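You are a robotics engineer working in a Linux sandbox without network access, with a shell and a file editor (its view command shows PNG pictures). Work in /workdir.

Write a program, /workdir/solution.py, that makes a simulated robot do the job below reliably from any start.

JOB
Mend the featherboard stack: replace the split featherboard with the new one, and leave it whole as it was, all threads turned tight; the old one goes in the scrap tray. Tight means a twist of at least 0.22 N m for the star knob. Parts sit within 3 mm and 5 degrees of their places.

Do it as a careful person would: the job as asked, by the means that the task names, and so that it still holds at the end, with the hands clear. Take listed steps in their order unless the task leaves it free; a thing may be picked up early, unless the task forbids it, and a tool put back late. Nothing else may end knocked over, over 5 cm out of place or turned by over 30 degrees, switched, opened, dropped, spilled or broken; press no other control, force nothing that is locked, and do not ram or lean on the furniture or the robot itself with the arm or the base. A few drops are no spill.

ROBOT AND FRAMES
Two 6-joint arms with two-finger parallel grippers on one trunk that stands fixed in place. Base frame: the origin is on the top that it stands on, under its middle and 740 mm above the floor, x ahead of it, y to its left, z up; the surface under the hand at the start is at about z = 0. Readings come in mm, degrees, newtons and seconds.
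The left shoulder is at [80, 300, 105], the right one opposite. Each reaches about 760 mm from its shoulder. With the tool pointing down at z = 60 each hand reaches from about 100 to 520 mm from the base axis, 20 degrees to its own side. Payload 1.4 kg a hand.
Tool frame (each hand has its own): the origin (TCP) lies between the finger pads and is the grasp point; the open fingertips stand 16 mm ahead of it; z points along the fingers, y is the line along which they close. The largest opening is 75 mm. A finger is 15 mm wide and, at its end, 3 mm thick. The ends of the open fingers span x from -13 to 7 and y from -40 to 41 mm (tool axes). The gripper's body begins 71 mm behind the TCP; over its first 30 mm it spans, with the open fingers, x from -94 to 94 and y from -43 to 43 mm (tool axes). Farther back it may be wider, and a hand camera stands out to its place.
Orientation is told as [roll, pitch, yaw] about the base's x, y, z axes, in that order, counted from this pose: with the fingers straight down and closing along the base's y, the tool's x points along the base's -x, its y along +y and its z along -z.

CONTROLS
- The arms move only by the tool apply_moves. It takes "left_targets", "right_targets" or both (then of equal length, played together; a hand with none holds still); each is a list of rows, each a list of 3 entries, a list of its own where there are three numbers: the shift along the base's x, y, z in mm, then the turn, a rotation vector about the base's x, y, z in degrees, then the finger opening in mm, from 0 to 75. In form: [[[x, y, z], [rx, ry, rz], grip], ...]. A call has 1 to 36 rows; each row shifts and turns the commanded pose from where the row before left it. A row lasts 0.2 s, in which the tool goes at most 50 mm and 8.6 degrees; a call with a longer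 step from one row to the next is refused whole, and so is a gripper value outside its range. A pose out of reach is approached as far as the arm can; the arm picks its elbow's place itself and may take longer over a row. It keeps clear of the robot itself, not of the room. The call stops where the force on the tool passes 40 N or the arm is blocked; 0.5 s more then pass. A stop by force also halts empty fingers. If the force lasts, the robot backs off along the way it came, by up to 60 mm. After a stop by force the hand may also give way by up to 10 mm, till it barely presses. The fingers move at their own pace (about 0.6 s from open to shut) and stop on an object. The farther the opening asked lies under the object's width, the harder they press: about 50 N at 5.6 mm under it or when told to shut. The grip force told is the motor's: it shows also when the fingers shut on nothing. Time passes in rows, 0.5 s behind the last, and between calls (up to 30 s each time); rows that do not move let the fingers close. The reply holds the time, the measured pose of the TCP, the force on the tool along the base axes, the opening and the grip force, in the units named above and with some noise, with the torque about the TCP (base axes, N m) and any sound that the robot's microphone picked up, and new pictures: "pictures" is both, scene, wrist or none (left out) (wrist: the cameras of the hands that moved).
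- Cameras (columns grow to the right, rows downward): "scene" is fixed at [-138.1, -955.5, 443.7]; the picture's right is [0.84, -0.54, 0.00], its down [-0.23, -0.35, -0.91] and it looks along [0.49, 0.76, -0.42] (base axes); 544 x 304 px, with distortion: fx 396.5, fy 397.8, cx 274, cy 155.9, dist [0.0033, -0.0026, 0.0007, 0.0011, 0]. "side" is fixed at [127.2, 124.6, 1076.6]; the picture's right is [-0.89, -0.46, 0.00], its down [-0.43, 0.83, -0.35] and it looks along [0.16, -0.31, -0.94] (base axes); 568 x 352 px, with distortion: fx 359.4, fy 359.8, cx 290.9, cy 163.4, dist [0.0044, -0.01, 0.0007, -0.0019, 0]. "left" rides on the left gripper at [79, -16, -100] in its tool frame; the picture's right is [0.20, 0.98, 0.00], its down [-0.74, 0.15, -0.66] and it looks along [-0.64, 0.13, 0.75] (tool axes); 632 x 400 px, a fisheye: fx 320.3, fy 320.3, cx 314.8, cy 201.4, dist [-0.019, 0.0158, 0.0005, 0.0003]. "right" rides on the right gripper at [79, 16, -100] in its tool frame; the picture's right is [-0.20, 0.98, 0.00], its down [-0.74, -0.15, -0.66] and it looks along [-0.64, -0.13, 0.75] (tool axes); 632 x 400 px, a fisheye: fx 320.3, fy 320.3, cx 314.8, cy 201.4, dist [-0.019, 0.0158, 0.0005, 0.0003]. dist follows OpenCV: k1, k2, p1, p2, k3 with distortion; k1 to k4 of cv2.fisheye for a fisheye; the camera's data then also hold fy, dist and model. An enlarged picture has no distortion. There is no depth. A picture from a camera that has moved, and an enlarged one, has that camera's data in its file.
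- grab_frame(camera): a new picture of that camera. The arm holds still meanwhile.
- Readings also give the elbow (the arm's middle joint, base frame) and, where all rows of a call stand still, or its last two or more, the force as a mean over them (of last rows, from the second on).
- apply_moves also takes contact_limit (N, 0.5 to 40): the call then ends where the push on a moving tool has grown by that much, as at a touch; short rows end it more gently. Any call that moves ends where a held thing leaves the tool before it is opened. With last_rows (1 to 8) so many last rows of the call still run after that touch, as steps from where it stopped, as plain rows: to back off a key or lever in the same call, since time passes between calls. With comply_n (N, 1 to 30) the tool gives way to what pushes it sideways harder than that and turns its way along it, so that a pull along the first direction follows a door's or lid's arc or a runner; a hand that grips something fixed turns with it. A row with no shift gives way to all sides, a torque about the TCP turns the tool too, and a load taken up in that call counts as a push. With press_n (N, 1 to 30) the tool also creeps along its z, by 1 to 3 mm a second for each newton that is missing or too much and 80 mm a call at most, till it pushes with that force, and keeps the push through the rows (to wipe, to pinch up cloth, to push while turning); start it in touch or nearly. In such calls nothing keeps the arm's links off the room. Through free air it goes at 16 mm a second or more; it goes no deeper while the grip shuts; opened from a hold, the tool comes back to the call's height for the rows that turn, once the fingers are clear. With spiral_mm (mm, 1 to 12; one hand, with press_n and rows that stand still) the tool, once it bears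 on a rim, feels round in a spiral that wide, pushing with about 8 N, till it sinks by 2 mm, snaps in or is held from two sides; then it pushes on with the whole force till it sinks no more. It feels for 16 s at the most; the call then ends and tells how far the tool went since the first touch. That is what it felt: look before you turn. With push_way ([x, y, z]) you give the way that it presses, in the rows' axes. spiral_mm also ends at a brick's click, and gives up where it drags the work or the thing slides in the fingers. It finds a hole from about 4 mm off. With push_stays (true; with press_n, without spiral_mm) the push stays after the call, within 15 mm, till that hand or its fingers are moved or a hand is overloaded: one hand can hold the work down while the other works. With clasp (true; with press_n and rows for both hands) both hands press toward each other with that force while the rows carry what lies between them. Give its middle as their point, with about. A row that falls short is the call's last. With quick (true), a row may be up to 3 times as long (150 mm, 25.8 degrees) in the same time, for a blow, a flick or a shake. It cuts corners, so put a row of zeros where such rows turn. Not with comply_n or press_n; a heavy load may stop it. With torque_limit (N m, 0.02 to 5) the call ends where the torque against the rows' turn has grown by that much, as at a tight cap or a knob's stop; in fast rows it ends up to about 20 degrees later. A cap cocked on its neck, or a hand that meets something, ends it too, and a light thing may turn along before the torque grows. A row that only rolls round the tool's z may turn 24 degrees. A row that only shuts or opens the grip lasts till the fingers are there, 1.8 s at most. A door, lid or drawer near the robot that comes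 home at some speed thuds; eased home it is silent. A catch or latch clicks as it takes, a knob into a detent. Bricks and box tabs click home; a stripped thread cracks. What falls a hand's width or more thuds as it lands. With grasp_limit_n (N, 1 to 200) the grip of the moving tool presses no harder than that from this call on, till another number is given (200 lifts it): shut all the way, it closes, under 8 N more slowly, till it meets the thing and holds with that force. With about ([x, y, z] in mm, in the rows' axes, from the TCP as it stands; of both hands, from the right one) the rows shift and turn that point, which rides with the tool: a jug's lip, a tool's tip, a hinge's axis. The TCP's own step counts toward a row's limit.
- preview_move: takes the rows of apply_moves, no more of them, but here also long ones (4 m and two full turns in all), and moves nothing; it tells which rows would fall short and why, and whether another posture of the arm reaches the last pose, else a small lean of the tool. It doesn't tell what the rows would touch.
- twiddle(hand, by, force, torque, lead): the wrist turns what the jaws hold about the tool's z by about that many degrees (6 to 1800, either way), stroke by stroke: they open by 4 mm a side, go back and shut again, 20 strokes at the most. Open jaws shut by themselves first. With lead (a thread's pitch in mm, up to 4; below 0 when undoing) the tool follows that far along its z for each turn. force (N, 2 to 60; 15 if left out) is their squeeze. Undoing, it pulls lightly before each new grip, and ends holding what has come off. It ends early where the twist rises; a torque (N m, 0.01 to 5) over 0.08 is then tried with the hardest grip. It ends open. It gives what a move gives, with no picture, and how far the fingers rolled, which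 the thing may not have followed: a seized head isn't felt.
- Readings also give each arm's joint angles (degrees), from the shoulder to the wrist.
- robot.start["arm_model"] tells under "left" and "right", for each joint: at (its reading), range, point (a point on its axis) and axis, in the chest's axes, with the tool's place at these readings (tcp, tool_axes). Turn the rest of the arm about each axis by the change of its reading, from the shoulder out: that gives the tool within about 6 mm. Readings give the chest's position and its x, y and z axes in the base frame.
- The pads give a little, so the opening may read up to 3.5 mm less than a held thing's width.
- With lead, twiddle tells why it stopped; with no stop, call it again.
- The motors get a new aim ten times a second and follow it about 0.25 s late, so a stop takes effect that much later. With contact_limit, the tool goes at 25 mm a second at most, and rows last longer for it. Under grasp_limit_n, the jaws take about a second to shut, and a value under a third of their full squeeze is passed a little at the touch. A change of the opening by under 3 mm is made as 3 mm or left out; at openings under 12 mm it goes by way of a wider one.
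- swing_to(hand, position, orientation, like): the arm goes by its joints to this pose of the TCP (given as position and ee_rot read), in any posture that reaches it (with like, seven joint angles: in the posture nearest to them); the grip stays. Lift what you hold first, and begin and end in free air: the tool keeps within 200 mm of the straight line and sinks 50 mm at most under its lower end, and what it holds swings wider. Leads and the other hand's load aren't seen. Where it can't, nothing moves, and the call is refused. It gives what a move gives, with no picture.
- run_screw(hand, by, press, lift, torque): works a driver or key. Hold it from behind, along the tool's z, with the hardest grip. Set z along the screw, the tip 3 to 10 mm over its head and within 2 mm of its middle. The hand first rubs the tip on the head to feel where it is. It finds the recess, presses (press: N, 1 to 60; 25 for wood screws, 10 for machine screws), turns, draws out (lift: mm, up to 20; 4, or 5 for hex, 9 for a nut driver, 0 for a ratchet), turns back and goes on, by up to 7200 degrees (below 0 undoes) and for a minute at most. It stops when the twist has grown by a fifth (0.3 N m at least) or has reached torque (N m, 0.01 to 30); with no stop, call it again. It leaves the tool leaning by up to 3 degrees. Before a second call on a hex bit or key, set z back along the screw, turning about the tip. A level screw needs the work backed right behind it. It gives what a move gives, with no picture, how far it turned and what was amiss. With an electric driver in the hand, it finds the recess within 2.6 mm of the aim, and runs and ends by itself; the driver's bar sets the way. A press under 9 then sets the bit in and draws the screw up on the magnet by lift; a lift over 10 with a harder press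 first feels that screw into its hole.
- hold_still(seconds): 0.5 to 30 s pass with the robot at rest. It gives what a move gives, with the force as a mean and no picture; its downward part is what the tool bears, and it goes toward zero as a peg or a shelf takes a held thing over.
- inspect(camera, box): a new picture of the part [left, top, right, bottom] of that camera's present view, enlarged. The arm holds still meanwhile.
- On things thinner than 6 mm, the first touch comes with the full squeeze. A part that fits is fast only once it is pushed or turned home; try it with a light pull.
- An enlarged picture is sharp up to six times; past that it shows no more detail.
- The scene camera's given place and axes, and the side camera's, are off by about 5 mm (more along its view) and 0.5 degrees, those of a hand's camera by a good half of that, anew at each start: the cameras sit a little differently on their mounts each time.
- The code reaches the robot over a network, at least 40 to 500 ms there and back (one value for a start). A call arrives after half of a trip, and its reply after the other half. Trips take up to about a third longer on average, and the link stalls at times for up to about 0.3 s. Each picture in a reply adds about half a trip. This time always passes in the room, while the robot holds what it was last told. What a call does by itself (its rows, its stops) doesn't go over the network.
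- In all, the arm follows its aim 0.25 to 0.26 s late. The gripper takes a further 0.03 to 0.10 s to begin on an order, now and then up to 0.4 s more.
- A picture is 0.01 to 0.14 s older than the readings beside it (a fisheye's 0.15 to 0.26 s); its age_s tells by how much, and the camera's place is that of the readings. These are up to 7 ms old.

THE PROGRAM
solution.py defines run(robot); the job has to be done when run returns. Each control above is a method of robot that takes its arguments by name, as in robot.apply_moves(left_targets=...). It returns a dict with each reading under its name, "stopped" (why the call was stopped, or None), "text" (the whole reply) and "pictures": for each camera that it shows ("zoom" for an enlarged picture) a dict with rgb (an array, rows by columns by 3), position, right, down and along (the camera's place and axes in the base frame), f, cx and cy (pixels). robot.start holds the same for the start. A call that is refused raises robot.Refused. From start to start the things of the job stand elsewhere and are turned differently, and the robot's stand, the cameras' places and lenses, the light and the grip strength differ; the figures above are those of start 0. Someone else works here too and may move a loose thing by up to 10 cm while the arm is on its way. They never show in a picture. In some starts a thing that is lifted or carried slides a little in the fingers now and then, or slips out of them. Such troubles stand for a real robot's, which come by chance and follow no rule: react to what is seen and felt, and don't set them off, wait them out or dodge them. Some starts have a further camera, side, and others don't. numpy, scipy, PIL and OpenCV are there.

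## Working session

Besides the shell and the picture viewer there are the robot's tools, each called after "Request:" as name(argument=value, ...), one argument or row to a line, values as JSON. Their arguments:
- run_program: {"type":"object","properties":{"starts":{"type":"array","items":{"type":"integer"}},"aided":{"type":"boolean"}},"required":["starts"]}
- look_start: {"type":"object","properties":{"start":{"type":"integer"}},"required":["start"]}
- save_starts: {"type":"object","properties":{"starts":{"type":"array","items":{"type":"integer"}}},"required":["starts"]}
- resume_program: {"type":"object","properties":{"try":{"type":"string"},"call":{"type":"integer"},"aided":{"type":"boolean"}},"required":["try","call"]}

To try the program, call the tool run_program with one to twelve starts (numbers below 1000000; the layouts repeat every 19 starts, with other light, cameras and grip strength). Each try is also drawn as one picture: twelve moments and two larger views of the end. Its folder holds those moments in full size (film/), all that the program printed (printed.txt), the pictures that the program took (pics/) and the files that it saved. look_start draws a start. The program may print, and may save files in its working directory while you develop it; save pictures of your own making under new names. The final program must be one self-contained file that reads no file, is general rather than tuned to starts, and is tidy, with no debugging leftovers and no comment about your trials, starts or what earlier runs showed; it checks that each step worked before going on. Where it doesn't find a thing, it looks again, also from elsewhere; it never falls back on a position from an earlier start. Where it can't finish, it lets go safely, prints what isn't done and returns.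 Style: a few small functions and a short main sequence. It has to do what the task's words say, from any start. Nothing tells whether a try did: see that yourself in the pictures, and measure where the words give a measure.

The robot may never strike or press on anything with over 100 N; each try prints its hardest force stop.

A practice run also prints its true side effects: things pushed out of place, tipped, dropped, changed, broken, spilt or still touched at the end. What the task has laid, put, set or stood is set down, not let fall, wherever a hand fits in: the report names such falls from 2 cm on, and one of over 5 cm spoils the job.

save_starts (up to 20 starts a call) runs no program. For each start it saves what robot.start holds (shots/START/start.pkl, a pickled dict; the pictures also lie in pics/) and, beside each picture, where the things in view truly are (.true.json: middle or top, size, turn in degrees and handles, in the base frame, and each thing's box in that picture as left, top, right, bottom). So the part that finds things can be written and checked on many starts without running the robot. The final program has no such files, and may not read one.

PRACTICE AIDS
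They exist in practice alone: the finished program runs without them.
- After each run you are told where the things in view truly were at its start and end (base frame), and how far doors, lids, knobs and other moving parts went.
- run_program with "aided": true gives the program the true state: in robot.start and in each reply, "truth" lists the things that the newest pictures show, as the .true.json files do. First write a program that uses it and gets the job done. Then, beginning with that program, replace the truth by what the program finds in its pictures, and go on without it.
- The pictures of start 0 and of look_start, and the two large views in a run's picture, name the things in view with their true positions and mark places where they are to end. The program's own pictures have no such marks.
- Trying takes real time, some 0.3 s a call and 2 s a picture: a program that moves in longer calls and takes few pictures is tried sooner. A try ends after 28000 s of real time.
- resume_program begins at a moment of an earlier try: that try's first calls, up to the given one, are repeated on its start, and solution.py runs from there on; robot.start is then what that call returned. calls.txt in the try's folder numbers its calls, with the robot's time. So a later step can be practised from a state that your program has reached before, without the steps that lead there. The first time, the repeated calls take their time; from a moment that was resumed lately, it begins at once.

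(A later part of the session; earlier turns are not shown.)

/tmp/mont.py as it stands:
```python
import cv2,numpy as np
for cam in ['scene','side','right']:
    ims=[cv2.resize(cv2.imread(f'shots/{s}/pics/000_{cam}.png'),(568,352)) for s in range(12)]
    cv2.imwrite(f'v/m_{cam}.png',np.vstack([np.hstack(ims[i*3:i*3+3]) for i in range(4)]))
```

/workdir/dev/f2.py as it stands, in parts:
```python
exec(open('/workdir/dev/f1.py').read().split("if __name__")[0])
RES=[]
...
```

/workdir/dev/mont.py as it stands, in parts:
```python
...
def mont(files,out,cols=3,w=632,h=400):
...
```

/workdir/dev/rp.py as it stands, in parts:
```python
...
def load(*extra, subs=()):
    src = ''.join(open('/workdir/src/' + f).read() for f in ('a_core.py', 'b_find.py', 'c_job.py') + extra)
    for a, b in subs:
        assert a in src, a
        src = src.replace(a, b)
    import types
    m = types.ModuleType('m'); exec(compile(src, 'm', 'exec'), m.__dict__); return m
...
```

```bash
cd /workdir && cat src/c_job.py src/z_dbg.py mk.sh
```

```text
# ---------------------------------------------------------------- handling

PITCH = 1.25
TIGHT = 0.55  # N m as read, which leaves a margin for the wrist's own friction


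def expect(bench, arm, thing):
    bench.look(arm)
    if not thing.seen():
        raise Trouble(f'the {thing.name} is not where it should be')


def holds(arm, part):
    return arm.grip == 0 and -4.5 < arm.width - part.width < 3


def hold(arm, part):
    """Note the part as held; the jaws have centred it and squared it up."""
    T = inv(arm.pose()) @ part.T
    ideal = min((inv(G) for G in part.grasps), key=lambda G: norm(gap(T, G)[3:]))
    part.T = nudge(gap(T, ideal) * (1, 0, 1, 0, 0, part.period < 180), ideal[:3, 3]) @ ideal
    part.slack, part.holder = HELD + (0, 0, 0, 0, 0, 4 * (part.period < 180)), arm


def watch(bench, arm, part, box=CLOSE_UP):
    """Look with a part in the hand, and find it anew between the fingers if it has slid."""
    if not holds(arm, part):
        raise Trouble(f'the {part.name} slipped out')
    before, slack = part.T, part.slack
    view = bench.look(arm, box)
    if not part.seen() or norm(gap(part.T, before)[:3]) > 1.5:
        part.slack = SLID
        turns = [(0, 0, a) for a in (0, 20, -20)] if part.period < 180 else [(a, 0, 0) for a in (0, 8, -8)]
        identify(bench, arm, view, part, [before @ nudge(np.r_[0, 0, 0, a], part.middle) for a in turns])
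        part.slack = slack


def lift(bench, arm, part):
    """Raise the gripped part clear of the table, or of the studs if it is on them."""
    top = STUD_TOP + 10 if apart(part.place(), part.seat) < 10 else 35
    arm.push(raised(arm.pose(), top - part.place()[2, 3]), speed=8)
    if part.place()[2, 3] < top - 8:
        arm.go(raised(arm.pose(), top - part.place()[2, 3]), speed=8)
    watch(bench, arm, part)


def let_go(arm, part, T, slack):
    """Ease off, open the jaws and rise clear of the part."""
    here = arm.pose()
    part.lay(T, slack)
    arm.play(arm.rows([here], 6) + arm.rest() + arm.rest(part.width + 16))
    arm.go(raised(here, 35), speed=12)


def best_grasp(bench, arm, part):
    """The grasp that leaves most room for the joints and round the fingers; None if the part is out of reach."""
    ranked = []
    for G in part.grasps:
        room = reach(arm, part.T @ G)
        if room > 2:
            ranked.append((min(room, 15) + 5 * min(clearance(bench, part, part.T @ G), 8), G))
    return max(ranked, key=lambda entry: entry[0])[1] if ranked else None


def pick(bench, arm, part):
    grasp = best_grasp(bench, arm, part)
    if grasp is None:
        raise Trouble(f'the {part.name} is out of reach')
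    arm.rest(part.width + 18)
    travel(bench, arm, raised(part.T @ grasp, 42))
    for height in (24, 6):
        expect(bench, arm, part)
        arm.settle(raised(part.T @ grasp, height), 1.0, 4)
    expect(bench, arm, part)
    arm.play(arm.rows([part.T @ grasp], 4) + arm.rest() + arm.rest(0))
    if not holds(arm, part):
        raise Trouble(f'missed the {part.name}')
    hold(arm, part)
    lift(bench, arm, part)


def set_down(bench, arm, part, T):
    """Lower the held part to a pose till it bears, and let go of it."""
    arm.go(raised(T, 6) @ inv(part.T), speed=10)
    arm.push(raised(T, -5) @ inv(part.T), speed=4)
    if part.place()[2, 3] > T[2, 3] + 6:
        raise Trouble(f'something lies under the {part.name}')
    let_go(arm, part, flat(part.place(), T[2, 3]), LYING)
    expect(bench, arm, part)


def park(bench, arm, part):
    T = free_place(bench, arm, part)
    travel(bench, arm, raised(T, 25) @ inv(part.T))
    watch(bench, arm, part)
    set_down(bench, arm, part, T)


def scrap(bench, arm, part):
    """Lay the held part in the middle of the tray."""
    def middle():
        ways = [bench.tray.T @ pose((0, 0, 4), yaw) @ pose((-part.middle[0], 0, 0)) for yaw in (0, 180)]
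        return max(ways, key=lambda T: min(reach(arm, T @ inv(part.T)), 12) - abs(wrap(yaw_of(T) - yaw_of(part.place()))) / 90)

    travel(bench, arm, raised(middle(), 60) @ inv(part.T))
    bench.look(arm, None)
    if not bench.tray.seen():
        find(bench, bench.tray, bench.tray.T)
    travel(bench, arm, raised(middle(), 40) @ inv(part.T))
    watch(bench, arm, part)
    set_down(bench, arm, part, middle())


def slip_over(bench, arm, part, goal):
    """Bring the held part's holes over the tips of the studs, trying round about where it bears on them."""
    rings = [(r * np.cos(a), r * np.sin(a)) for r, n in ((0, 2), (1.5, 6), (0, 1), (3, 10)) for a in np.arange(n) * 2 * np.pi / n]
    travel(bench, arm, at_height(goal, STUD_TOP + 10) @ inv(part.T))
    watch(bench, arm, part)
    for k, (x, y) in enumerate(rings):
        over = pose((x, y, 0)) @ at_height(goal, STUD_TOP)
        arm.go(raised(over, 5) @ inv(part.T), speed=8)
        if k % 2 == 0:
            watch(bench, arm, part)
        arm.settle(raised(over, 3) @ inv(part.T), 0.7, 4)
        arm.push(raised(over, -8) @ inv(part.T), speed=3)
        if part.place()[2, 3] < STUD_TOP - 3.5:
            return
    raise Trouble(f'the {part.name} does not go over the studs')


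def stack(bench, arm, part):
    """Lead the held part down the studs to its seat."""
    slip_over(bench, arm, part, part.seat)
    for press in (5, 12):
        arm.push(raised(part.seat, -press) @ inv(part.T), speed=6)
        if part.place()[2, 3] < part.seat[2, 3] + 2:
            break
    let_go(arm, part, part.seat, SEATED)
    expect(bench, arm, part)


# ---------------------------------------------------------------- the knobs

def turn_rows(arm, knob, yaw, rise=0.0, spin=8):
    """Rows that turn the jaws about the knob's stud to a yaw, counted from the arm's bearing."""
    level = knob.T[2, 3] + knob.grasps[0][2, 3] + rise
    return arm.rows([hand_pose((*knob.seat[:2, 3], level), arm.bearing(knob.seat) + yaw)], 25, spin) + arm.rest()


def grip_knob(arm, knob, yaw):
    arm.play(turn_rows(arm, knob, yaw, spin=16), quick=True)
    arm.learn_aim()
    arm.play(turn_rows(arm, knob, yaw) + arm.rest(0))
    if not holds(arm, knob):
        raise Trouble('missed a star knob')


def hover_over(bench, arm, knob, yaw):
    arm.rest(knob.width + 18)
    travel(bench, arm, hand_pose(knob.T[:3, 3] + (0, 0, 55), arm.bearing(knob.seat) + yaw))
    bench.look(arm)


def comes_off(arm, knob, yaw):
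    """Pull lightly at the gripped knob; if it rises, note it as held."""
    level = arm.pose()[2, 3]
    arm.play(turn_rows(arm, knob, yaw, 11))
    if arm.pose()[2, 3] < level + 5.5:
        return False
    knob.T = raised(knob.T, arm.pose()[2, 3] - level)
    hold(arm, knob)
    return True


def unscrew(bench, arm, knob):
    """Undo a knob by half turns till a light pull lifts it."""
    hover_over(bench, arm, knob, -90)
    for _ in range(30):
        grip_knob(arm, knob, -90)
        knob.T = at_height(knob.T, min(knob.T[2, 3] + PITCH / 2, STUD_TOP - 6))
        arm.play(turn_rows(arm, knob, 90, spin=16), quick=True)
        if comes_off(arm, knob, 90):
            return lift(bench, arm, knob)
        arm.play(turn_rows(arm, knob, 90) + arm.rest(knob.width + 18))
    raise Trouble('a star knob does not come off')


def tighten(arm, knob):
    """Turn the gripped knob on in small steps, as far as the wrist can; tell whether it has come tight."""
    yaw = wrap(hand_angles(arm.pose())[0] - arm.bearing(knob.seat))
    while arm.twist < TIGHT and yaw > -86:
        yaw -= 4
        arm.play(turn_rows(arm, knob, yaw))
    return arm.twist >= TIGHT


def run_down(bench, arm, knob):
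    """Turn the gripped knob on by half turns till it is tight on its seat."""
    for stroke in range(30):
        arm.play(turn_rows(arm, knob, 90, -4))
        arm.play(turn_rows(arm, knob, -90, -4), torque_limit=0.2)
        if tighten(arm, knob):
            break
        if stroke == 2 and comes_off(arm, knob, -90):
            raise Trouble('a star knob has not taken its thread')
        knob.T = at_height(knob.T, np.clip(knob.T[2, 3] - PITCH / 2, knob.seat[2, 3], STUD_TOP - 7))
        arm.play(turn_rows(arm, knob, -90) + arm.rest(knob.width + 18))
        grip_knob(arm, knob, 90)
    else:
        raise Trouble('a star knob does not come tight')
    let_go(arm, knob, knob.T, THREADED)
    found = identify(bench, arm, bench.look(arm), knob, [knob.T @ pose(yaw=a) for a in (0, 20, -20)])
    if not found or knob.T[2, 3] > knob.seat[2, 3] + 2:
        raise Trouble('a star knob is not down on its seat')
    knob.slack = SEATED


def screw_on(bench, arm, knob):
    """Set the held knob on its stud and run it down."""
    goal = knob.seat @ pose(yaw=arm.bearing(knob.seat) + 90 - hand_angles(inv(knob.T))[0])
    slip_over(bench, arm, knob, goal)
    knob.lay(at_height(goal, arm.pose()[2, 3] - knob.grasps[0][2, 3]), THREADED)
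    run_down(bench, arm, knob)


def retighten(bench, arm, knob):
    hover_over(bench, arm, knob, 90)
    grip_knob(arm, knob, 90)
    run_down(bench, arm, knob)


# ---------------------------------------------------------------- the job

def take(bench, part):
    """Get the part into the working hand: off its thread, from where it lies, or by way of the other arm."""
    arm, helper = bench.worker, bench.helper
    if part.holder is arm:
        return
    if part.slack is THREADED:
        return unscrew(bench, arm, part)
    if best_grasp(bench, arm, part) is None:
        call_helper(bench)
        near = part.T
        part.lay(None, LYING)
        if not search(bench, helper, part, near):
            part.T = near
            raise Trouble(f'the {helper.side} arm does not see the {part.name}')
        pick(bench, helper, part)
        park(bench, helper, part)
        retire(bench, helper)
        find(bench, part, part.T)
    pick(bench, arm, part)


def on_studs(bench, arm, part, near):
    """Look whether a part that was lost over the stack has stayed on the studs."""
    travel(bench, arm, hand_pose((*part.seat[:2, 3], 125), arm.bearing(part.seat) + 70))
    knob = part in bench.knobs
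    part.lay(None, THREADED if knob else SLID)
    heights = np.linspace(part.seat[2, 3], STUD_TOP, 5)
    poses = [at_height(part.seat, z) @ pose(yaw=a) for z in heights for a in ((0, 20, -20) if knob else (0,))]
    if not identify(bench, arm, bench.look(arm), part, poses):
        return False
    if not knob:
        part.lay(*((part.seat, SEATED) if np.abs(gap(part.T, part.seat)).max() < 2 else (part.T, LYING)))
    return True


def recover(bench, part, near):
    """After a mishap, get the hands clear and find out where the part is."""
    arm = part.holder
    if arm and holds(arm, part):
        lift(bench, arm, part)
        return park(bench, arm, part)
    part.lay(None, LYING)
    for arm in (bench.helper, bench.worker):
        if arm.pose()[2, 3] < 120 and arm.base[:3, 3].any():
            arm.play(arm.rows([arm.pose()]) + arm.rest(max(arm.width, part.width) + 16))
            arm.go(at_height(arm.pose(), 120), speed=12)
    if bench.helper.base[:3, 3].any():
        retire(bench, bench.helper)
    if not (apart(near, part.seat) < 40 and on_studs(bench, bench.worker, part, near)):
        find(bench, part, near)


def aside(bench, part):
    return part.slack is LYING and not overlap(footprint(part.corners, part.T), footprint(bench.bar.corners, np.eye(4), 45))


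def scrapped(bench, part):
    inside = carry(inv(bench.tray.T) @ part.T, part.corners)
    return part.slack is LYING and (np.abs(inside) < (58, 97, 25)).all()


def seated(bench, part):
    return part.slack is SEATED


def move(bench, part, deliver, done):
    """Take a part and deliver it, starting over from where it is after each mishap."""
    near, lost = part.place(), False
    for _ in range(8):
        try:
            if lost:
                recover(bench, part, near)
            if not done(bench, part):
                take(bench, part)
                deliver(bench, bench.worker, part)
            if done(bench, part):
                return
        except Trouble as trouble:
            print(f'Trying again: {trouble}.')
            near, lost = near if part.T is None else part.place(), True
    raise Trouble(f'the {part.name} could not be put in its place')


def run(robot):
    bench = Bench(robot)
    survey(bench)
    checkpoint(bench, 'survey')
    upper = [bench.spacer, bench.red, bench.bar]
    for part in bench.knobs + upper[::-1]:
        move(bench, part, park, aside)
        checkpoint(bench, part.name)
    move(bench, bench.split, scrap, scrapped)
    checkpoint(bench, 'apart')
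    for part in [bench.new] + upper:
        move(bench, part, stack, seated)
        checkpoint(bench, part.name)
    for knob in bench.knobs:
        move(bench, knob, screw_on, seated)
        checkpoint(bench, 'knob')
    retighten(bench, bench.worker, bench.knobs[0])
    retire(bench, bench.worker)
    print('The stack is mended.')


# ======== development hooks
import pickle, os, sys, traceback, time as _time
_N = [0]
_LOG = []
_OUT = open('dbg.txt', 'w')
_SPY = [None]
def _p(*a):
    print(*a, file=_OUT, flush=True)
def _draw(arm, view, things, screens):
    e = Edges(view, arm.camera(), things, screens)
    im = np.ascontiguousarray(view.image[..., ::-1]).astype(np.uint8)
    if len(e.P):
        r, v = e.offsets(3)
        for i, u in enumerate(e.pixel):
            c = (255, 128, 0) if e.crease[i] else (0, 255, 0) if v[i] > .35 and abs(r[i]) < 1.6 else (255, 0, 255) if v[i] > .35 else (0, 255, 255)
            cv2.circle(im, tuple(np.int32(u * 16)), 11, c, -1, cv2.LINE_AA, 4)
    return im
_SHORT = {'station': 'st', 'scrap tray': 'tray', 'split featherboard': 'old', 'new featherboard': 'new', 'red featherboard': 'red', 'clamp bar': 'bar', 'star knob': 'knob', 'spacer': 'sp'}
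def _v(x):
    return '(' + ' '.join(f'{a:.1f}' for a in x) + ')'
def _six(T):
    return _v(np.r_[T[:3, 3], Rotation.from_matrix(T[:3, :3]).as_euler('xyz', degrees=True)])
def _state(bench, arm):
    return dict(error=arm.error.copy(), doubt=arm.doubt.copy(), mount=arm.mount.copy(), base=arm.base.copy(), joints=arm.joints.copy(), width=arm.width, side=arm.side,
                things=[(None if t.T is None else t.T.copy(), t.slack, t.holder and t.holder.side) for t in bench.things])
_look = Bench.look
def _blook(self, arm, box=CLOSE_UP):
    before = arm.pose(); things = self.standing() + self.held(arm); Ts = [t.T for t in things]; pre = _state(self, arm)
    view = _look(self, arm, box)
    _N[0] += 1
    _p(f'  look {_N[0]} c{_SPY[0].n}', arm.side[0], _v(np.r_[arm.pose()[:3, 3], hand_angles(arm.pose())]), 'moved', _v(gap(arm.pose(), before)[:3]),
       ' '.join(f'[{"*" if t.holder else ""}{_SHORT[t.name]} {t.match:.2f}/{t.edges}' + (' ' + _v(gap(t.T, T)[[0, 1, 2, 5]]) if np.abs(gap(t.T, T)).max() > 1 else '') + ']' for t, T in zip(things, Ts) if t.edges >= 15))
    cv2.imwrite(f'look{_N[0]:03d}.jpg', _draw(arm, view, things, [arm.hand()]), [cv2.IMWRITE_JPEG_QUALITY, 85])
    _LOG.append(('fit', dict(n=_N[0], pic=view.call, pre=pre, post=_state(self, arm))))
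    return view
Bench.look = _blook
_identify = identify
def identify(bench, arm, view, thing, poses, *a, **k):
    before = thing.T
    r = _identify(bench, arm, view, thing, poses, *a, **k)
    _p('  identify', thing.name, len(poses), r, f'{thing.match:.2f}/{thing.edges}', _six(thing.place()) if thing.T is not None else None, _v(gap(thing.T, before)) if before is not None and thing.T is not None else '')
    if r: cv2.imwrite(f'look{_N[0]:03d}i.jpg', _draw(arm, view, [thing], bench.screens(arm, thing)), [cv2.IMWRITE_JPEG_QUALITY, 85])
    return r
def _trace(name):
    f = globals().get(name)
    if f is None: return
    def g(*a, **k):
        parts = [x for x in a if isinstance(x, Thing)]
        _p(f'> {name}', *[t.name + ' ' + (_six(t.place()) if t.T is not None else '') for t in parts], f'c{_SPY[0].n} t{_SPY[0].t}')
        try:
            r = f(*a, **k)
        except Trouble as e:
            _p(f'! {name}: {e}'); raise
        if name in ('slip_over', 'recover', 'find'): _p(f'< {name}', *[_six(t.place()) for t in parts if t.T is not None], f'c{_SPY[0].n}')
        return r
    globals()[name] = g
for _n in 'survey find pick park scrap stack slip_over unscrew screw_on retighten on_studs recover call_helper set_down right_up'.split(): _trace(_n)
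_tighten = tighten
def tighten(arm, knob):
    r = _tighten(arm, knob)
    if r or arm.twist > .15: _p('  tighten', r, arm.twist, f'z {knob.T[2, 3]:.1f}', f'c{_SPY[0].n}')
    return r
_vinit = View.__init__
def _vi(self, picture):
    _vinit(self, picture); self.call = picture.get('call')
View.__init__ = _vi
class _Spy:
    def __init__(self, robot):
        self._r = robot; self.start = robot.start; self.Refused = robot.Refused; self.n = 0; self.t = 0; self.truth = {}
    def __getattr__(self, name):
        def call(**kw):
            r = getattr(self._r, name)(**kw); self.n += 1; self.t = r.get('time', self.t)
            for p in r.get('pictures', {}).values(): p['call'] = self.n
            _LOG.append((name, kw, r))
            if r.get('stopped') and 'torque grew' not in r['stopped']: _p(f'  call {self.n} {name} STOPPED:', r['stopped'])
            for line in r.get('text', '').split('\n'):
                if 'sound' in line or 'hear' in line or 'short' in line: _p(f'  call {self.n}', line)
            return r
        return call
_run = run
def run(robot):
    np.set_printoptions(suppress=True, linewidth=220)
    _LOG.append(('start', {}, robot.start)); pickle.dump(robot.start, open('start.pkl', 'wb'))
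    _SPY[0] = _Spy(robot)
    try:
        _run(_SPY[0])
    except Trouble as e:
        print('TROUBLE', e); _p(traceback.format_exc())
    finally:
        pickle.dump(_LOG, open('log.pkl', 'wb'))
_SLACKS = ['FIXED', 'SEATED', 'THREADED', 'LYING']
def checkpoint(bench, tag):
    spy = _SPY[0]
    state = dict(arms={a.side: {k: v for k, v in a.__dict__.items() if k not in ('robot', 'reply')} for a in (bench.worker, bench.helper)},
                 things=[(t.T, next((n for n in _SLACKS if globals()[n] is t.slack), t.slack), t.holder and t.holder.side) for t in bench.things])
    pickle.dump(state, open(f'state{spy.n}.pkl', 'wb')); _p('CHECKPOINT', tag, spy.n)
def restore(robot, run, n):
    state = pickle.load(open(f'/workdir/runs/{run}/state{n}.pkl', 'rb'))
    first = pickle.load(open(f'/workdir/runs/{run}/start.pkl', 'rb'))
    now = robot.start; robot.start = first
    pickle.dump(first, open('start.pkl', 'wb'))
    bench = Bench(robot); arms = {a.side: a for a in (bench.worker, bench.helper)}
    for a in arms.values(): a.__dict__.update(state['arms'][a.side])
    for t, (T, slack, side) in zip(bench.things, state['things']): t.T, t.slack, t.holder = T, globals()[slack] if isinstance(slack, str) else slack, side and arms[side]
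    return bench
#!/bin/bash
cd /workdir/src; cat "$@" > ../solution.py; python3 -m py_compile ../solution.py
```

View /workdir/start0/pics/000_scene.png

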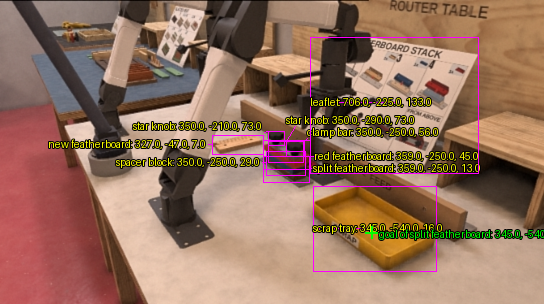

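```bash
cd /workdir && cat dev/rp.py dev/tr.py dev/calls.py dev/mont.py; ls runs; ls runs/021_start24 | head -30; for s in 19 20 21 22 23 24 25 26; do echo == $s; cat runs/021_start$s/printed.txt | head -20; done
```

```text
"""offline replay helpers"""
import pickle, sys, numpy as np, cv2, copy
def load(*extra, subs=()):
    src = ''.join(open('/workdir/src/' + f).read() for f in ('a_core.py', 'b_find.py', 'c_job.py') + extra)
    for a, b in subs:
        assert a in src, a
        src = src.replace(a, b)
    import types
    m = types.ModuleType('m'); exec(compile(src, 'm', 'exec'), m.__dict__); return m
class Fake:
    def __init__(s, start): s.start = start
def looks(m, run):
    log = pickle.load(open(f'/workdir/runs/{run}/log.pkl', 'rb'))
    start = pickle.load(open(f'/workdir/runs/{run}/start.pkl', 'rb'))
    pics = {}
    for e in log:
        if len(e) == 3 and e[0] != 'start':
            for p in e[2].get('pictures', {}).values(): pics[p['call']] = p
    bench = m.Bench(Fake(start))
    for e in log:
        if e[0] == 'fit':
            yield bench, e[1], m.View(pics[e[1]['pic']])
def put(m, bench, st):
    arms = {a.side: a for a in (bench.worker, bench.helper)}
    arm = arms[st['side']]
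    for k in ('error', 'doubt', 'mount', 'base', 'joints'): setattr(arm, k, st[k].copy())
    arm.width = st['width']
    for t, (T, slack, side) in zip(bench.things, st['things']):
        t.T, t.slack, t.holder = None if T is None else T.copy(), slack, side and arms[side]
    return arm
def draw(m, arm, view, things, screens):
    e = m.Edges(view, arm.camera(), things, screens)
    im = np.ascontiguousarray(view.image[..., ::-1]).astype(np.uint8)
    if len(e.P):
        r, v = e.offsets(3)
        for i, u in enumerate(e.pixel):
            c = (255, 128, 0) if e.crease[i] else (0, 255, 0) if v[i] > .35 and abs(r[i]) < 1.6 else (255, 0, 255) if v[i] > .35 else (0, 255, 255)
            cv2.circle(im, tuple(np.int32(u * 16)), 11, c, -1, cv2.LINE_AA, 4)
    return im
import pickle,sys,numpy as np
run=sys.argv[1]; a,b=int(sys.argv[2]),int(sys.argv[3]); names=sys.argv[4:]
log = pickle.load(open(f'/workdir/runs/{run}/log.pkl', 'rb'))
calls=[e for e in log if e[0] not in('fit','start')]
last={}
for n in range(a,min(b,len(calls))+1):
    r=calls[n-1][2]
    if not r.get('pictures'): continue
    for t in r.get('truth',[]):
        if any(k in t['name'] for k in names):
            print(n,{k:v for k,v in t.items() if k not in('box','boxes')})
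import pickle,sys,numpy as np
np.set_printoptions(suppress=True,linewidth=220,precision=1)
L=pickle.load(open(f'/workdir/runs/{sys.argv[1]}/log.pkl','rb'))
a,b=int(sys.argv[2]),int(sys.argv[3]); n=0
for e in L:
    if e[0] in('fit','start'): continue
    n+=1
    if not a<=n<=b: continue
    k,r=e[1],e[2]
    s='left' if 'left_targets' in k or k.get('camera')=='left' else 'right'
    if e[0]=='apply_moves':
        rows=k[s+'_targets']
        print(n,s[0],len(rows),np.sum([x[0] for x in rows],0),np.sum([x[1] for x in rows],0),rows[-1][2],{q:v for q,v in k.items() if 'targets' not in q} or '','->',r[s+'_position'],r[s+'_ee_rot'],r[s+'_width'],'F',r[s+'_contact_force'],'Tz',r[s+'_torque'][2],r['time'],r['stopped'] or '')
        if len(sys.argv)>4: print(r['text'])
    else: print(n,e[0],k)
import cv2,numpy as np,sys
def mont(files,out,cols=3,w=632,h=400):
    ims=[]
    for f in files:
        im=cv2.imread(f) if isinstance(f,str) else f
        s=min(w/im.shape[1],h/im.shape[0]); im=cv2.resize(im,None,fx=s,fy=s,interpolation=cv2.INTER_AREA if s<1 else cv2.INTER_CUBIC)
        c=np.zeros((h,w,3),np.uint8); c[:im.shape[0],:im.shape[1]]=im[:h,:w]
        if isinstance(f,str): cv2.putText(c,f.split('/')[-1],(4,14),0,.45,(0,255,255),1)
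        ims.append(c)
    while len(ims)%cols: ims.append(np.zeros((h,w,3),np.uint8))
    cv2.imwrite(out,np.vstack([np.hstack(ims[i:i+cols]) for i in range(0,len(ims),cols)]))
if __name__=='__main__':
    mont(sys.argv[5:],sys.argv[1],int(sys.argv[2]),int(sys.argv[3]),int(sys.argv[4]))
002_start0
003_start0
003_start6
003_start8
004_start0
005_start0
006_start0
007_start0
008_start0
009_start0
009_start6
009_start9
010_start0
011_start0
012_start0
013_start0
014_start0
015_start100
015_start101
015_start102
015_start103
015_start104
015_start105
015_start106
015_start95
015_start96
015_start97
015_start98
015_start99
016_start107
016_start108
016_start109
016_start110
016_start111
016_start112
016_start113
016_start6
017_start1
017_start15
018_start1
018_start15
018_start3
018_start6
019_start1
019_start15
019_start3
019_start6
020_start1
021_start19
021_start20
021_start21
021_start22
021_start23
021_start24
021_start25
021_start26
calls.txt
dbg.txt
film
film.png
log.pkl
look001.jpg
look002.jpg
look003.jpg
look004.jpg
look005.jpg
look006.jpg
look006i.jpg
look007.jpg
look008.jpg
look009.jpg
look010.jpg
look011.jpg
look012.jpg
look013.jpg
look014.jpg
look014i.jpg
look015.jpg
look016.jpg
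look017.jpg
look018.jpg
look019.jpg
look020.jpg
look021.jpg
look022.jpg
look023.jpg
== 19
Trying again: the clamp bar is not where it should be.
Trying again: the clamp bar is not where it should be.
Trying again: the clamp bar is nowhere to be seen.
Trying again: the clamp bar is nowhere to be seen.
Trying again: the clamp bar is not where it should be.
Trying again: the clamp bar is nowhere to be seen.
Trying again: the left arm does not see the clamp bar.
Trying again: the clamp bar is nowhere to be seen.
TROUBLE the clamp bar could not be put in its place
== 20
The stack is mended.
== 21
Trying again: the right arm stopped short: stopped in row 6 (right hand): the held thing left the tool; the commanded pose is now the measured one.
Trying again: the right arm stopped short: stopped in row 6 (right hand): the held thing left the tool; the commanded pose is now the measured one.
Trying again: the right arm stopped short: stopped in row 5 (right hand): the held thing left the tool; the commanded pose is now the measured one.
Trying again: the star knob is not where it should be.
The stack is mended.
== 22
Trying again: the right arm stopped short: stopped in row 10 (right hand): the held thing left the tool; the commanded pose is now the measured one.
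Trying again: the right arm stopped short: stopped in row 5 (right hand): the held thing left the tool; the commanded pose is now the measured one.
Trying again: the right arm stopped short: stopped in row 5 (right hand): the held thing left the tool; the commanded pose is now the measured one.
The stack is mended.
== 23
The stack is mended.
== 24
Trying again: the right arm stopped short: stopped in row 7 (right hand): the held thing left the tool; the commanded pose is now the measured one.
Trying again: the right arm stopped short: stopped in row 10 (right hand): the held thing left the tool; the commanded pose is now the measured one.
Trying again: the star knob is not where it should be.
Trying again: the star knob is nowhere to be seen.
Trying again: the star knob is nowhere to be seen.
Trying again: the star knob is nowhere to be seen.
Trying again: the star knob is nowhere to be seen.
Trying again: the star knob is nowhere to be seen.
Trying again: the star knob is not where it should be.
Trying again: the star knob is nowhere to be seen.
TROUBLE the star knob could not be put in its place
== 25
Trying again: the right arm stopped short: stopped in row 13 (right hand): the held thing left the tool; the commanded pose is now the measured one.
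Trying again: something is in the way of the right arm.
Trying again: something is in the way of the right arm.
Trying again: something is in the way of the right arm.
Trying again: the right arm stopped short: stopped in row 5 (right hand): the held thing left the tool; the commanded pose is now the measured one.
Trying again: the clamp bar is out of reach.
Trying again: the left arm does not see the clamp bar.
Trying again: the clamp bar is not where it should be.
Trying again: the left arm does not see the clamp bar.
Trying again: the clamp bar is not where it should be.
Trying again: the left arm does not see the clamp bar.
Trying again: the left arm does not see the clamp bar.
TROUBLE the clamp bar could not be put in its place
== 26
Trying again: the right arm stopped short: stopped in row 11 (right hand): the held thing left the tool; the commanded pose is now the measured one.
Trying again: the right arm stopped short: stopped in row 5 (right hand): the held thing left the tool; the commanded pose is now the measured one.
The stack is mended.
```

```bash
cd /workdir && for s in 21 22 24 25 26; do echo == $s; grep -n -B3 -A6 "STOPPED" runs/021_start$s/dbg.txt | grep -v "look " | cut -c1-220 | head -50; done
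```

```text
== 21
35:  call 174 apply_moves STOPPED: stopped in row 6 (right hand): the held thing left the tool; the commanded pose is now the measured one
36-! pick: the right arm stopped short: stopped in row 6 (right hand): the held thing left the tool; the commanded pose is now the measured one
37-> recover clamp bar (-1.4 -0.6 81.9 -0.1 0.8 0.0) c174 t392.2
38-> on_studs clamp bar  c176 t394.9
40-  identify clamp bar 5 True 0.92/133 (-0.2 -0.0 52.8 -0.7 0.6 -0.1) 
41-< recover (0.0 0.0 52.0 0.0 0.0 0.0) c178
--
99:  call 287 apply_moves STOPPED: stopped in row 6 (right hand): the held thing left the tool; the commanded pose is now the measured one
100-! pick: the right arm stopped short: stopped in row 6 (right hand): the held thing left the tool; the commanded pose is now the measured one
101-> recover spacer (-138.8 208.6 31.4 0.4 -0.1 -179.7) c287 t599.7
102-> find spacer  c289 t603.4
104-  identify spacer 8 True 0.96/165 (-142.7 208.2 0.0 0.0 0.0 4.6) 
105-< find (-142.7 208.2 0.0 0.0 0.0 -175.4) c291
--
112-> stack spacer (-144.0 208.8 30.7 0.5 -0.3 -175.4) c304 t624.5
113-> slip_over spacer (-144.0 208.8 30.7 0.5 -0.3 -175.4) c304 t624.5
114:  call 305 apply_moves STOPPED: stopped in row 5 (right hand): the held thing left the tool; the commanded pose is now the measured one
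115-! slip_over: the right arm stopped short: stopped in row 5 (right hand): the held thing left the tool; the commanded pose is now the measured one
116-! stack: the right arm stopped short: stopped in row 5 (right hand): the held thing left the tool; the commanded pose is now the measured one
117-> recover spacer (-127.7 183.8 41.6 0.2 0.0 162.2) c305 t626.8
118-> find spacer  c307 t630.1
120-  identify spacer 8 True 0.98/143 (-144.0 198.9 0.0 0.0 0.0 -1.6) 
== 22
29-> park star knob (-1.6 39.8 83.4 0.1 0.4 1.3) c160 t360.7
30:  call 161 apply_moves STOPPED: stopped in row 10 (right hand): the held thing left the tool; the commanded pose is now the measured one
31-! park: the right arm stopped short: stopped in row 10 (right hand): the held thing left the tool; the commanded pose is now the measured one
32-> recover star knob (-21.2 148.8 26.0 0.4 0.4 0.1) c161 t366.5
33-> find star knob  c163 t370.2
35-  identify star knob 8 True 0.89/72 (-19.6 139.4 0.0 0.0 0.0 0.7) 
36-< find (-19.6 139.4 0.0 0.0 0.0 0.7) c165
--
108:  call 300 apply_moves STOPPED: stopped in row 5 (right hand): the held thing left the tool; the commanded pose is now the measured one
109-! pick: the right arm stopped short: stopped in row 5 (right hand): the held thing left the tool; the commanded pose is now the measured one
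110-> recover red featherboard (-0.9 209.7 25.9 0.5 0.1 90.2) c300 t593.9
111-> find red featherboard  c302 t598.0
113-  identify red featherboard 8 True 0.93/174 (-1.9 211.1 0.0 0.0 0.0 91.0) 
114-< find (-1.9 211.1 0.0 0.0 0.0 91.0) c304
--
121-> stack red featherboard (-5.0 208.5 28.3 1.2 1.1 91.2) c319 t621.8
122-> slip_over red featherboard (-5.0 208.5 28.3 1.2 1.1 91.2) c319 t621.8
123:  call 320 apply_moves STOPPED: stopped in row 5 (right hand): the held thing left the tool; the commanded pose is now the measured one
124-! slip_over: the right arm stopped short: stopped in row 5 (right hand): the held thing left the tool; the commanded pose is now the measured one
125-! stack: the right arm stopped short: stopped in row 5 (right hand): the held thing left the tool; the commanded pose is now the measured one
126-> recover red featherboard (-4.9 174.0 76.4 0.9 1.2 76.9) c320 t624.2
127-> find red featherboard  c322 t627.3
129-  identify red featherboard 8 True 0.96/175 (-7.1 193.4 0.0 0.0 0.0 87.0) 
== 24
93-> stack new featherboard (-103.6 209.7 31.5 -0.2 0.6 32.6) c270 t573.4
94-> slip_over new featherboard (-103.6 209.7 31.5 -0.2 0.6 32.6) c270 t573.4
95:  call 271 apply_moves STOPPED: stopped in row 7 (right hand): the held thing left the tool; the commanded pose is now the measured one
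96-! slip_over: the right arm stopped short: stopped in row 7 (right hand): the held thing left the tool; the commanded pose is now the measured one
97-! stack: the right arm stopped short: stopped in row 7 (right hand): the held thing left the tool; the commanded pose is now the measured one
98-> recover new featherboard (-66.4 133.1 83.3 -0.3 0.4 20.4) c271 t576.0
99-> find new featherboard  c273 t578.9
101-  identify new featherboard 8 True 0.85/209 (-77.4 157.2 0.0 0.0 0.0 27.5) 
--
145-> stack clamp bar (-113.4 -128.7 32.5 0.2 0.3 -0.3) c359 t714.6
146-> slip_over clamp bar (-113.4 -128.7 32.5 0.2 0.3 -0.3) c359 t714.6
147:  call 360 apply_moves STOPPED: stopped in row 10 (right hand): the held thing left the tool; the commanded pose is now the measured one
148-! slip_over: the right arm stopped short: stopped in row 10 (right hand): the held thing left the tool; the commanded pose is now the measured one
149-! stack: the right arm stopped short: stopped in row 10 (right hand): the held thing left the tool; the commanded pose is now the measured one
150-> recover clamp bar (-18.0 -17.4 85.5 0.7 -0.0 -0.1) c360 t717.7
151-> on_studs clamp bar  c362 t720.4
153-  identify clamp bar 5 False 0.60/0 None 
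== 25
119-> stack red featherboard (-143.2 -266.9 32.0 0.1 0.2 0.0) c324 t661.0
120-> slip_over red featherboard (-143.2 -266.9 32.0 0.1 0.2 0.0) c324 t661.0
121:  call 325 apply_moves STOPPED: stopped in row 13 (right hand): the held thing left the tool; the commanded pose is now the measured one
122-! slip_over: the right arm stopped short: stopped in row 13 (right hand): the held thing left the tool; the commanded pose is now the measured one
123-! stack: the right arm stopped short: stopped in row 13 (right hand): the held thing left the tool; the commanded pose is now the measured one
124-> recover red featherboard (-25.5 -47.1 87.2 -0.3 0.2 0.2) c325 t664.9
125-> find red featherboard  c327 t667.9
127-  identify red featherboard 8 True 0.93/161 (-67.7 -66.4 0.0 0.0 0.0 -5.5) 
--
177-> stack clamp bar (-113.0 -121.6 31.5 0.1 0.5 0.1) c391 t789.7
178-> slip_over clamp bar (-113.0 -121.6 31.5 0.1 0.5 0.1) c391 t789.7
179:  call 392 apply_moves STOPPED: stopped in row 5 (right hand): the held thing left the tool; the commanded pose is now the measured one
180-! slip_over: the right arm stopped short: stopped in row 5 (right hand): the held thing left the tool; the commanded pose is now the measured one
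181-! stack: the right arm stopped short: stopped in row 5 (right hand): the held thing left the tool; the commanded pose is now the measured one
182-> recover clamp bar (-83.8 -91.4 79.9 -0.3 0.3 0.6) c392 t792.0
183-> find clamp bar  c394 t794.8
185-  identify clamp bar 8 False 0.60/0 None 
== 26
82:  call 254 apply_moves STOPPED: stopped in row 11 (right hand): the held thing left the tool; the commanded pose is now the measured one
83-! pick: the right arm stopped short: stopped in row 11 (right hand): the held thing left the tool; the commanded pose is now the measured one
84-> recover split featherboard (-1.2 -1.3 82.3 -0.1 -0.1 0.0) c254 t545.5
85-> on_studs split featherboard  c256 t548.4
87-  identify split featherboard 5 True 0.79/170 (-1.2 -0.7 7.7 -0.3 -0.1 -0.5) 
88-< recover (0.0 0.0 6.0 0.0 0.0 0.0) c258
--
130-> stack red featherboard (-152.5 -178.1 31.3 0.2 0.3 -0.6) c349 t691.1
131-> slip_over red featherboard (-152.5 -178.1 31.3 0.2 0.3 -0.6) c349 t691.1
132:  call 350 apply_moves STOPPED: stopped in row 5 (right hand): the held thing left the tool; the commanded pose is now the measured one
133-! slip_over: the right arm stopped short: stopped in row 5 (right hand): the held thing left the tool; the commanded pose is now the measured one
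134-! stack: the right arm stopped short: stopped in row 5 (right hand): the held thing left the tool; the commanded pose is now the measured one
135-> recover red featherboard (-105.8 -123.3 50.8 -0.1 0.2 -0.4) c350 t693.3
136-> find red featherboard  c352 t696.8
138-  identify red featherboard 8 True 0.93/174 (-135.8 -166.7 0.0 0.0 0.0 2.7) 
```

View /workdir/runs/021_start24/film.png

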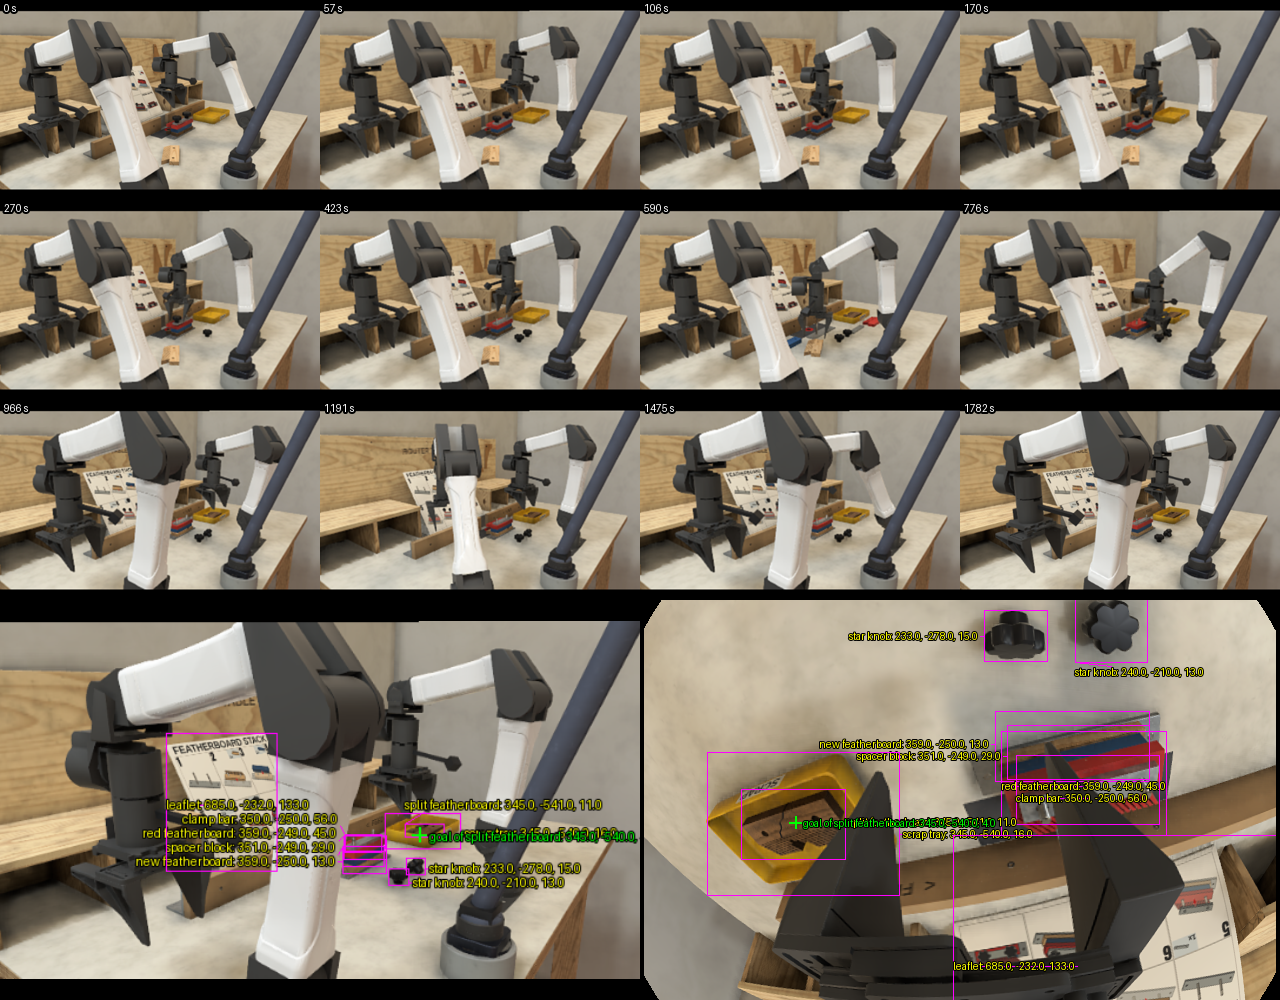

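```bash
cd /workdir && for s in 19 20 21 22 23 24 25 26; do echo == $s; grep -n -A2 "> pick clamp bar" runs/021_start$s/dbg.txt | grep -E "look|pick" | cut -c1-200 | tail -3; done; grep -n -A12 "call 392" runs/021_start25/dbg.txt | cut -c1-200;  grep -n -A14 "call 360" runs/021_start24/dbg.txt | cut -c1-200
```

```text
== 19
353:> pick clamp bar (78.4 54.4 0.0 0.0 0.0 2.3) c569 t1192.0
354-  look 173 c571 r (76.2 52.8 78.5 -87.5 0.5 1.1) moved (-1.8 -0.6 0.8) [st 0.70/307] [new 0.73/51] [sp 0.82/17] [red 0.55/69] [bar 0.13/150]
355-! pick: the clamp bar is not where it should be
== 20
110:> pick clamp bar (-161.0 -120.2 0.0 0.0 0.0 -0.4) c312 t559.8
111-  look 62 c314 r (-160.3 -120.3 63.2 -90.9 0.1 -0.1) moved (-0.3 0.5 -0.7) [bar 0.72/162]
112-  look 63 c317 r (-161.2 -120.9 44.5 -90.3 0.2 0.2) moved (0.1 -0.1 0.2) [bar 0.81/162]
== 21
147:> pick clamp bar (-118.9 -157.1 0.0 0.0 0.0 -1.3) c365 t717.1
148-  look 74 c367 r (-117.5 -157.2 64.5 -91.1 -0.0 0.1) moved (0.4 0.4 0.2) [tray 0.67/15 (-1.7 -0.3 0.0 0.4)] [old 0.71/55 (0.2 -2.0 0.0 0.2)] [bar 0.86/166 (-1.1 -3.2 0.0 1.5)]
149-  look 75 c370 r (-119.5 -159.8 45.2 -89.9 -0.0 0.4) moved (0.3 -0.2 0.5) [old 0.53/15] [bar 0.87/164]
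== 22
144:> pick clamp bar (-110.8 -150.3 0.0 0.0 0.0 -0.6) c348 t665.3
145-  look 70 c350 r (-109.4 -151.1 63.6 -90.7 0.3 0.1) moved (0.2 -0.4 0.3) [old 0.78/54 (0.4 2.5 0.0 -0.0)] [bar 0.86/162 (-0.5 -1.8 0.0 0.4)]
146-  look 71 c354 r (-110.7 -152.4 44.2 -90.2 0.0 0.3) moved (-0.0 -0.0 0.1) [bar 0.87/163]
== 23
132:> pick clamp bar (-138.6 68.1 0.0 0.0 0.0 90.4) c341 t674.4
133-  look 73 c343 r (-136.4 70.4 64.4 0.1 0.2 0.4) moved (0.2 -0.0 0.0) [st 0.61/71] [new 0.94/31] [red 1.00/15] [bar 0.92/155 (-0.3 1.7 0.0 -0.1)] [knob 0.95/87 (0.1 -0.7 0.0 -1.5)] [knob 0.78/18]
134-  look 74 c348 r (-139.8 69.1 43.3 0.3 0.3 -0.3) moved (-0.1 0.0 -0.2) [st 0.66/64] [new 1.00/17] [bar 0.94/157] [knob 0.85/62]
== 24
169:> pick clamp bar (-69.2 -43.6 0.0 0.0 0.0 0.0) c376 t757.1
170-  look 85 c378 r (-72.2 -43.4 62.6 90.1 0.2 0.0) moved (-1.7 0.0 -0.6) [st 0.60/110] [new 0.97/40] [sp 0.96/28] [red 0.98/42] [bar 0.95/163] [knob 0.80/54 (-1.2 0.2 0.0 -0.1)] [knob 1.00/20]
171-  look 86 c383 r (-71.2 -44.0 42.2 89.9 0.1 0.3) moved (0.1 -0.3 -0.2) [st 0.49/73] [new 1.00/33] [sp 0.96/25] [red 1.00/34] [bar 0.96/164] [knob 0.29/45] [knob 1.00/16]
== 25
447:> pick clamp bar (82.0 782.8 0.0 0.0 0.0 -91.1) c644 t1415.4
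448-  look 206 c646 l (81.9 776.9 61.7 -1.4 0.3 0.1) moved (2.0 -3.2 0.6) [bar 0.42/119]
449-! pick: the clamp bar is not where it should be
== 26
153:> pick clamp bar (-138.1 71.3 0.0 0.0 0.0 89.9) c379 t739.1
154-  look 78 c381 r (-137.7 71.9 62.4 -0.5 0.1 0.3) moved (0.8 -0.3 -0.0) [st 0.71/69] [new 0.92/25] [bar 0.92/154] [knob 0.96/81 (0.8 -0.1 0.0 -1.1)] [knob 0.78/23]
155-  look 79 c384 r (-138.5 70.8 44.0 0.5 0.3 0.1) moved (-0.1 -0.2 -0.4) [st 0.72/47] [new 0.93/15] [bar 0.89/158] [knob 0.89/65]
179:  call 392 apply_moves STOPPED: stopped in row 5 (right hand): the held thing left the tool; the commanded pose is now the measured one
180-! slip_over: the right arm stopped short: stopped in row 5 (right hand): the held thing left the tool; the commanded pose is now the measured one
181-! stack: the right arm stopped short: stopped in row 5 (right hand): the held thing left the tool; the commanded pose is now the measured one
182-> recover clamp bar (-83.8 -91.4 79.9 -0.3 0.3 0.6) c392 t792.0
183-> find clamp bar  c394 t794.8
184-  look 88 c396 r (-41.2 -61.2 134.7 9.1 0.1 -0.1) moved (-0.4 0.5 -0.2) [st 0.84/527] [tray 0.74/95] [old 0.72/168] [new 0.95/98] [sp 0.74/50] [red 0.97/133] [knob 0.83/24] [knob 0.90/40]
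185-  identify clamp bar 8 False 0.60/0 None 
186-  look 89 c398 r (38.4 -46.5 134.4 9.8 0.2 -0.1) moved (-0.2 0.2 -0.8) [st 0.79/521] [tray 0.86/72 (1.6 2.3 0.0 -0.6)] [old 0.85/198] [red 0.91/97]
187-  identify clamp bar 7 False 0.60/0 None 
188-  look 90 c400 r (-17.7 90.8 136.7 35.0 -0.0 0.2) moved (0.1 -0.2 0.0) [st 0.88/515] [tray 0.67/15 (-0.1 1.2 0.0 0.6)] [new 0.84/63] [sp 0.91/43] [red 0.95/153]
189-  identify clamp bar 8 False 0.60/0 None 
190-  look 91 c402 r (-81.7 47.9 134.0 35.0 0.2 0.1) moved (0.6 0.2 0.5) [st 0.91/432] [tray 0.75/40 (-1.4 -0.5 0.0 -0.1)] [old 0.51/39] [new 0.97/102] [sp 0.98/52] [red 0.99/107] [knob 0.91/57] [knob
191-  identify clamp bar 7 False 0.60/0 None 
147:  call 360 apply_moves STOPPED: stopped in row 10 (right hand): the held thing left the tool; the commanded pose is now the measured one
148-! slip_over: the right arm stopped short: stopped in row 10 (right hand): the held thing left the tool; the commanded pose is now the measured one
149-! stack: the right arm stopped short: stopped in row 10 (right hand): the held thing left the tool; the commanded pose is now the measured one
150-> recover clamp bar (-18.0 -17.4 85.5 0.7 -0.0 -0.1) c360 t717.7
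151-> on_studs clamp bar  c362 t720.4
152-  look 78 c364 r (0.1 0.1 124.1 79.3 -0.0 0.4) moved (-0.2 0.5 0.2) [st 0.83/392] [new 0.98/50] [red 0.85/82] [knob 0.79/47 (0.1 0.5 0.0 -1.6)]
153-  identify clamp bar 5 False 0.60/0 None 
154-> find clamp bar  c364 t726.5
155-  look 79 c366 r (-22.8 -8.0 134.9 9.6 0.3 -0.2) moved (0.8 0.5 0.4) [st 0.90/602] [tray 0.75/102 (-1.6 0.4 0.0 0.2)] [old 0.85/151 (-0.3 0.2 0.0 -1.8)] [new 0.97/61] [sp 0.98/47] [red 0.95/121]
156-  identify clamp bar 6 False 0.60/0 None 
157-  look 80 c368 r (45.8 -148.3 136.8 -16.1 -0.4 -0.0) moved (0.2 0.7 -0.0) [st 0.84/405] [tray 0.93/105 (2.4 -4.1 0.0 -0.9)] [old 0.92/231 (-0.1 -1.1 0.0 -0.1)] [red 0.88/17]
158-  identify clamp bar 6 False 0.60/0 None 
159-  look 81 c370 r (56.1 -0.8 136.3 8.4 -0.0 -0.1) moved (-0.0 -1.9 -0.4) [st 0.86/499] [tray 0.94/47 (-0.4 4.2 0.0 -0.1)] [old 0.88/124] [red 0.96/89]
160-  identify clamp bar 7 False 0.60/0 None 
161-  look 82 c372 r (0.6 142.8 135.5 33.8 -0.2 0.2) moved (-0.7 0.7 -0.0) [st 0.81/503] [new 0.93/15] [red 0.94/102]
```

View /workdir/start0/pics/000_side.png

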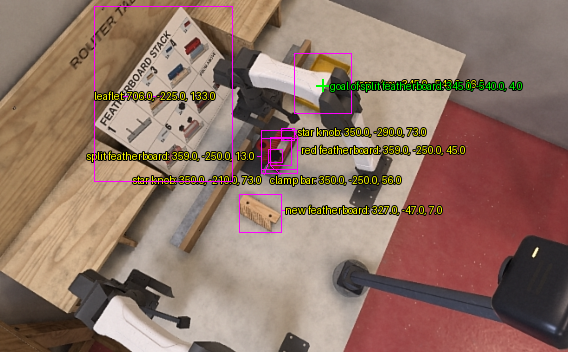

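```bash
cd /workdir && cat > dev/raw.py <<'E'
"""raw.py out cols w h run:look ... -> montage of the raw pictures of these looks"""
import sys,pickle,numpy as np,cv2
sys.path.insert(0,'/workdir/dev')
from mont import mont
cache={}
def pic(run,n):
    if run not in cache:
        log=pickle.load(open(f'/workdir/runs/{run}/log.pkl','rb'))
        pics={p['call']:p for e in log if len(e)==3 and e[0]!='start' for p in e[2].get('pictures',{}).values()}
        cache[run]={e[1]['n']:pics[e[1]['pic']] for e in log if e[0]=='fit'}
    im=np.ascontiguousarray(cache[run][n]['rgb'][...,::-1])
    cv2.putText(im,f'{run}:{n}',(4,16),0,.5,(0,255,255),1)
    return im
if __name__=='__main__':
    mont([pic(a.split(':')[0],int(a.split(':')[1])) for a in sys.argv[5:]],sys.argv[1],int(sys.argv[2]),int(sys.argv[3]),int(sys.argv[4]))
E
python3 dev/raw.py v/a.png 3 520 330 021_start24:78 021_start24:83 021_start24:84 021_start25:88 021_start25:91 021_start25:92; python3 dev/raw.py v/b.png 4 380 380 021_start19:74 021_start19:75 021_start20:62 021_start21:74 021_start22:70 021_start23:73 021_start24:85 021_start26:78
```

```text
(no output)
```

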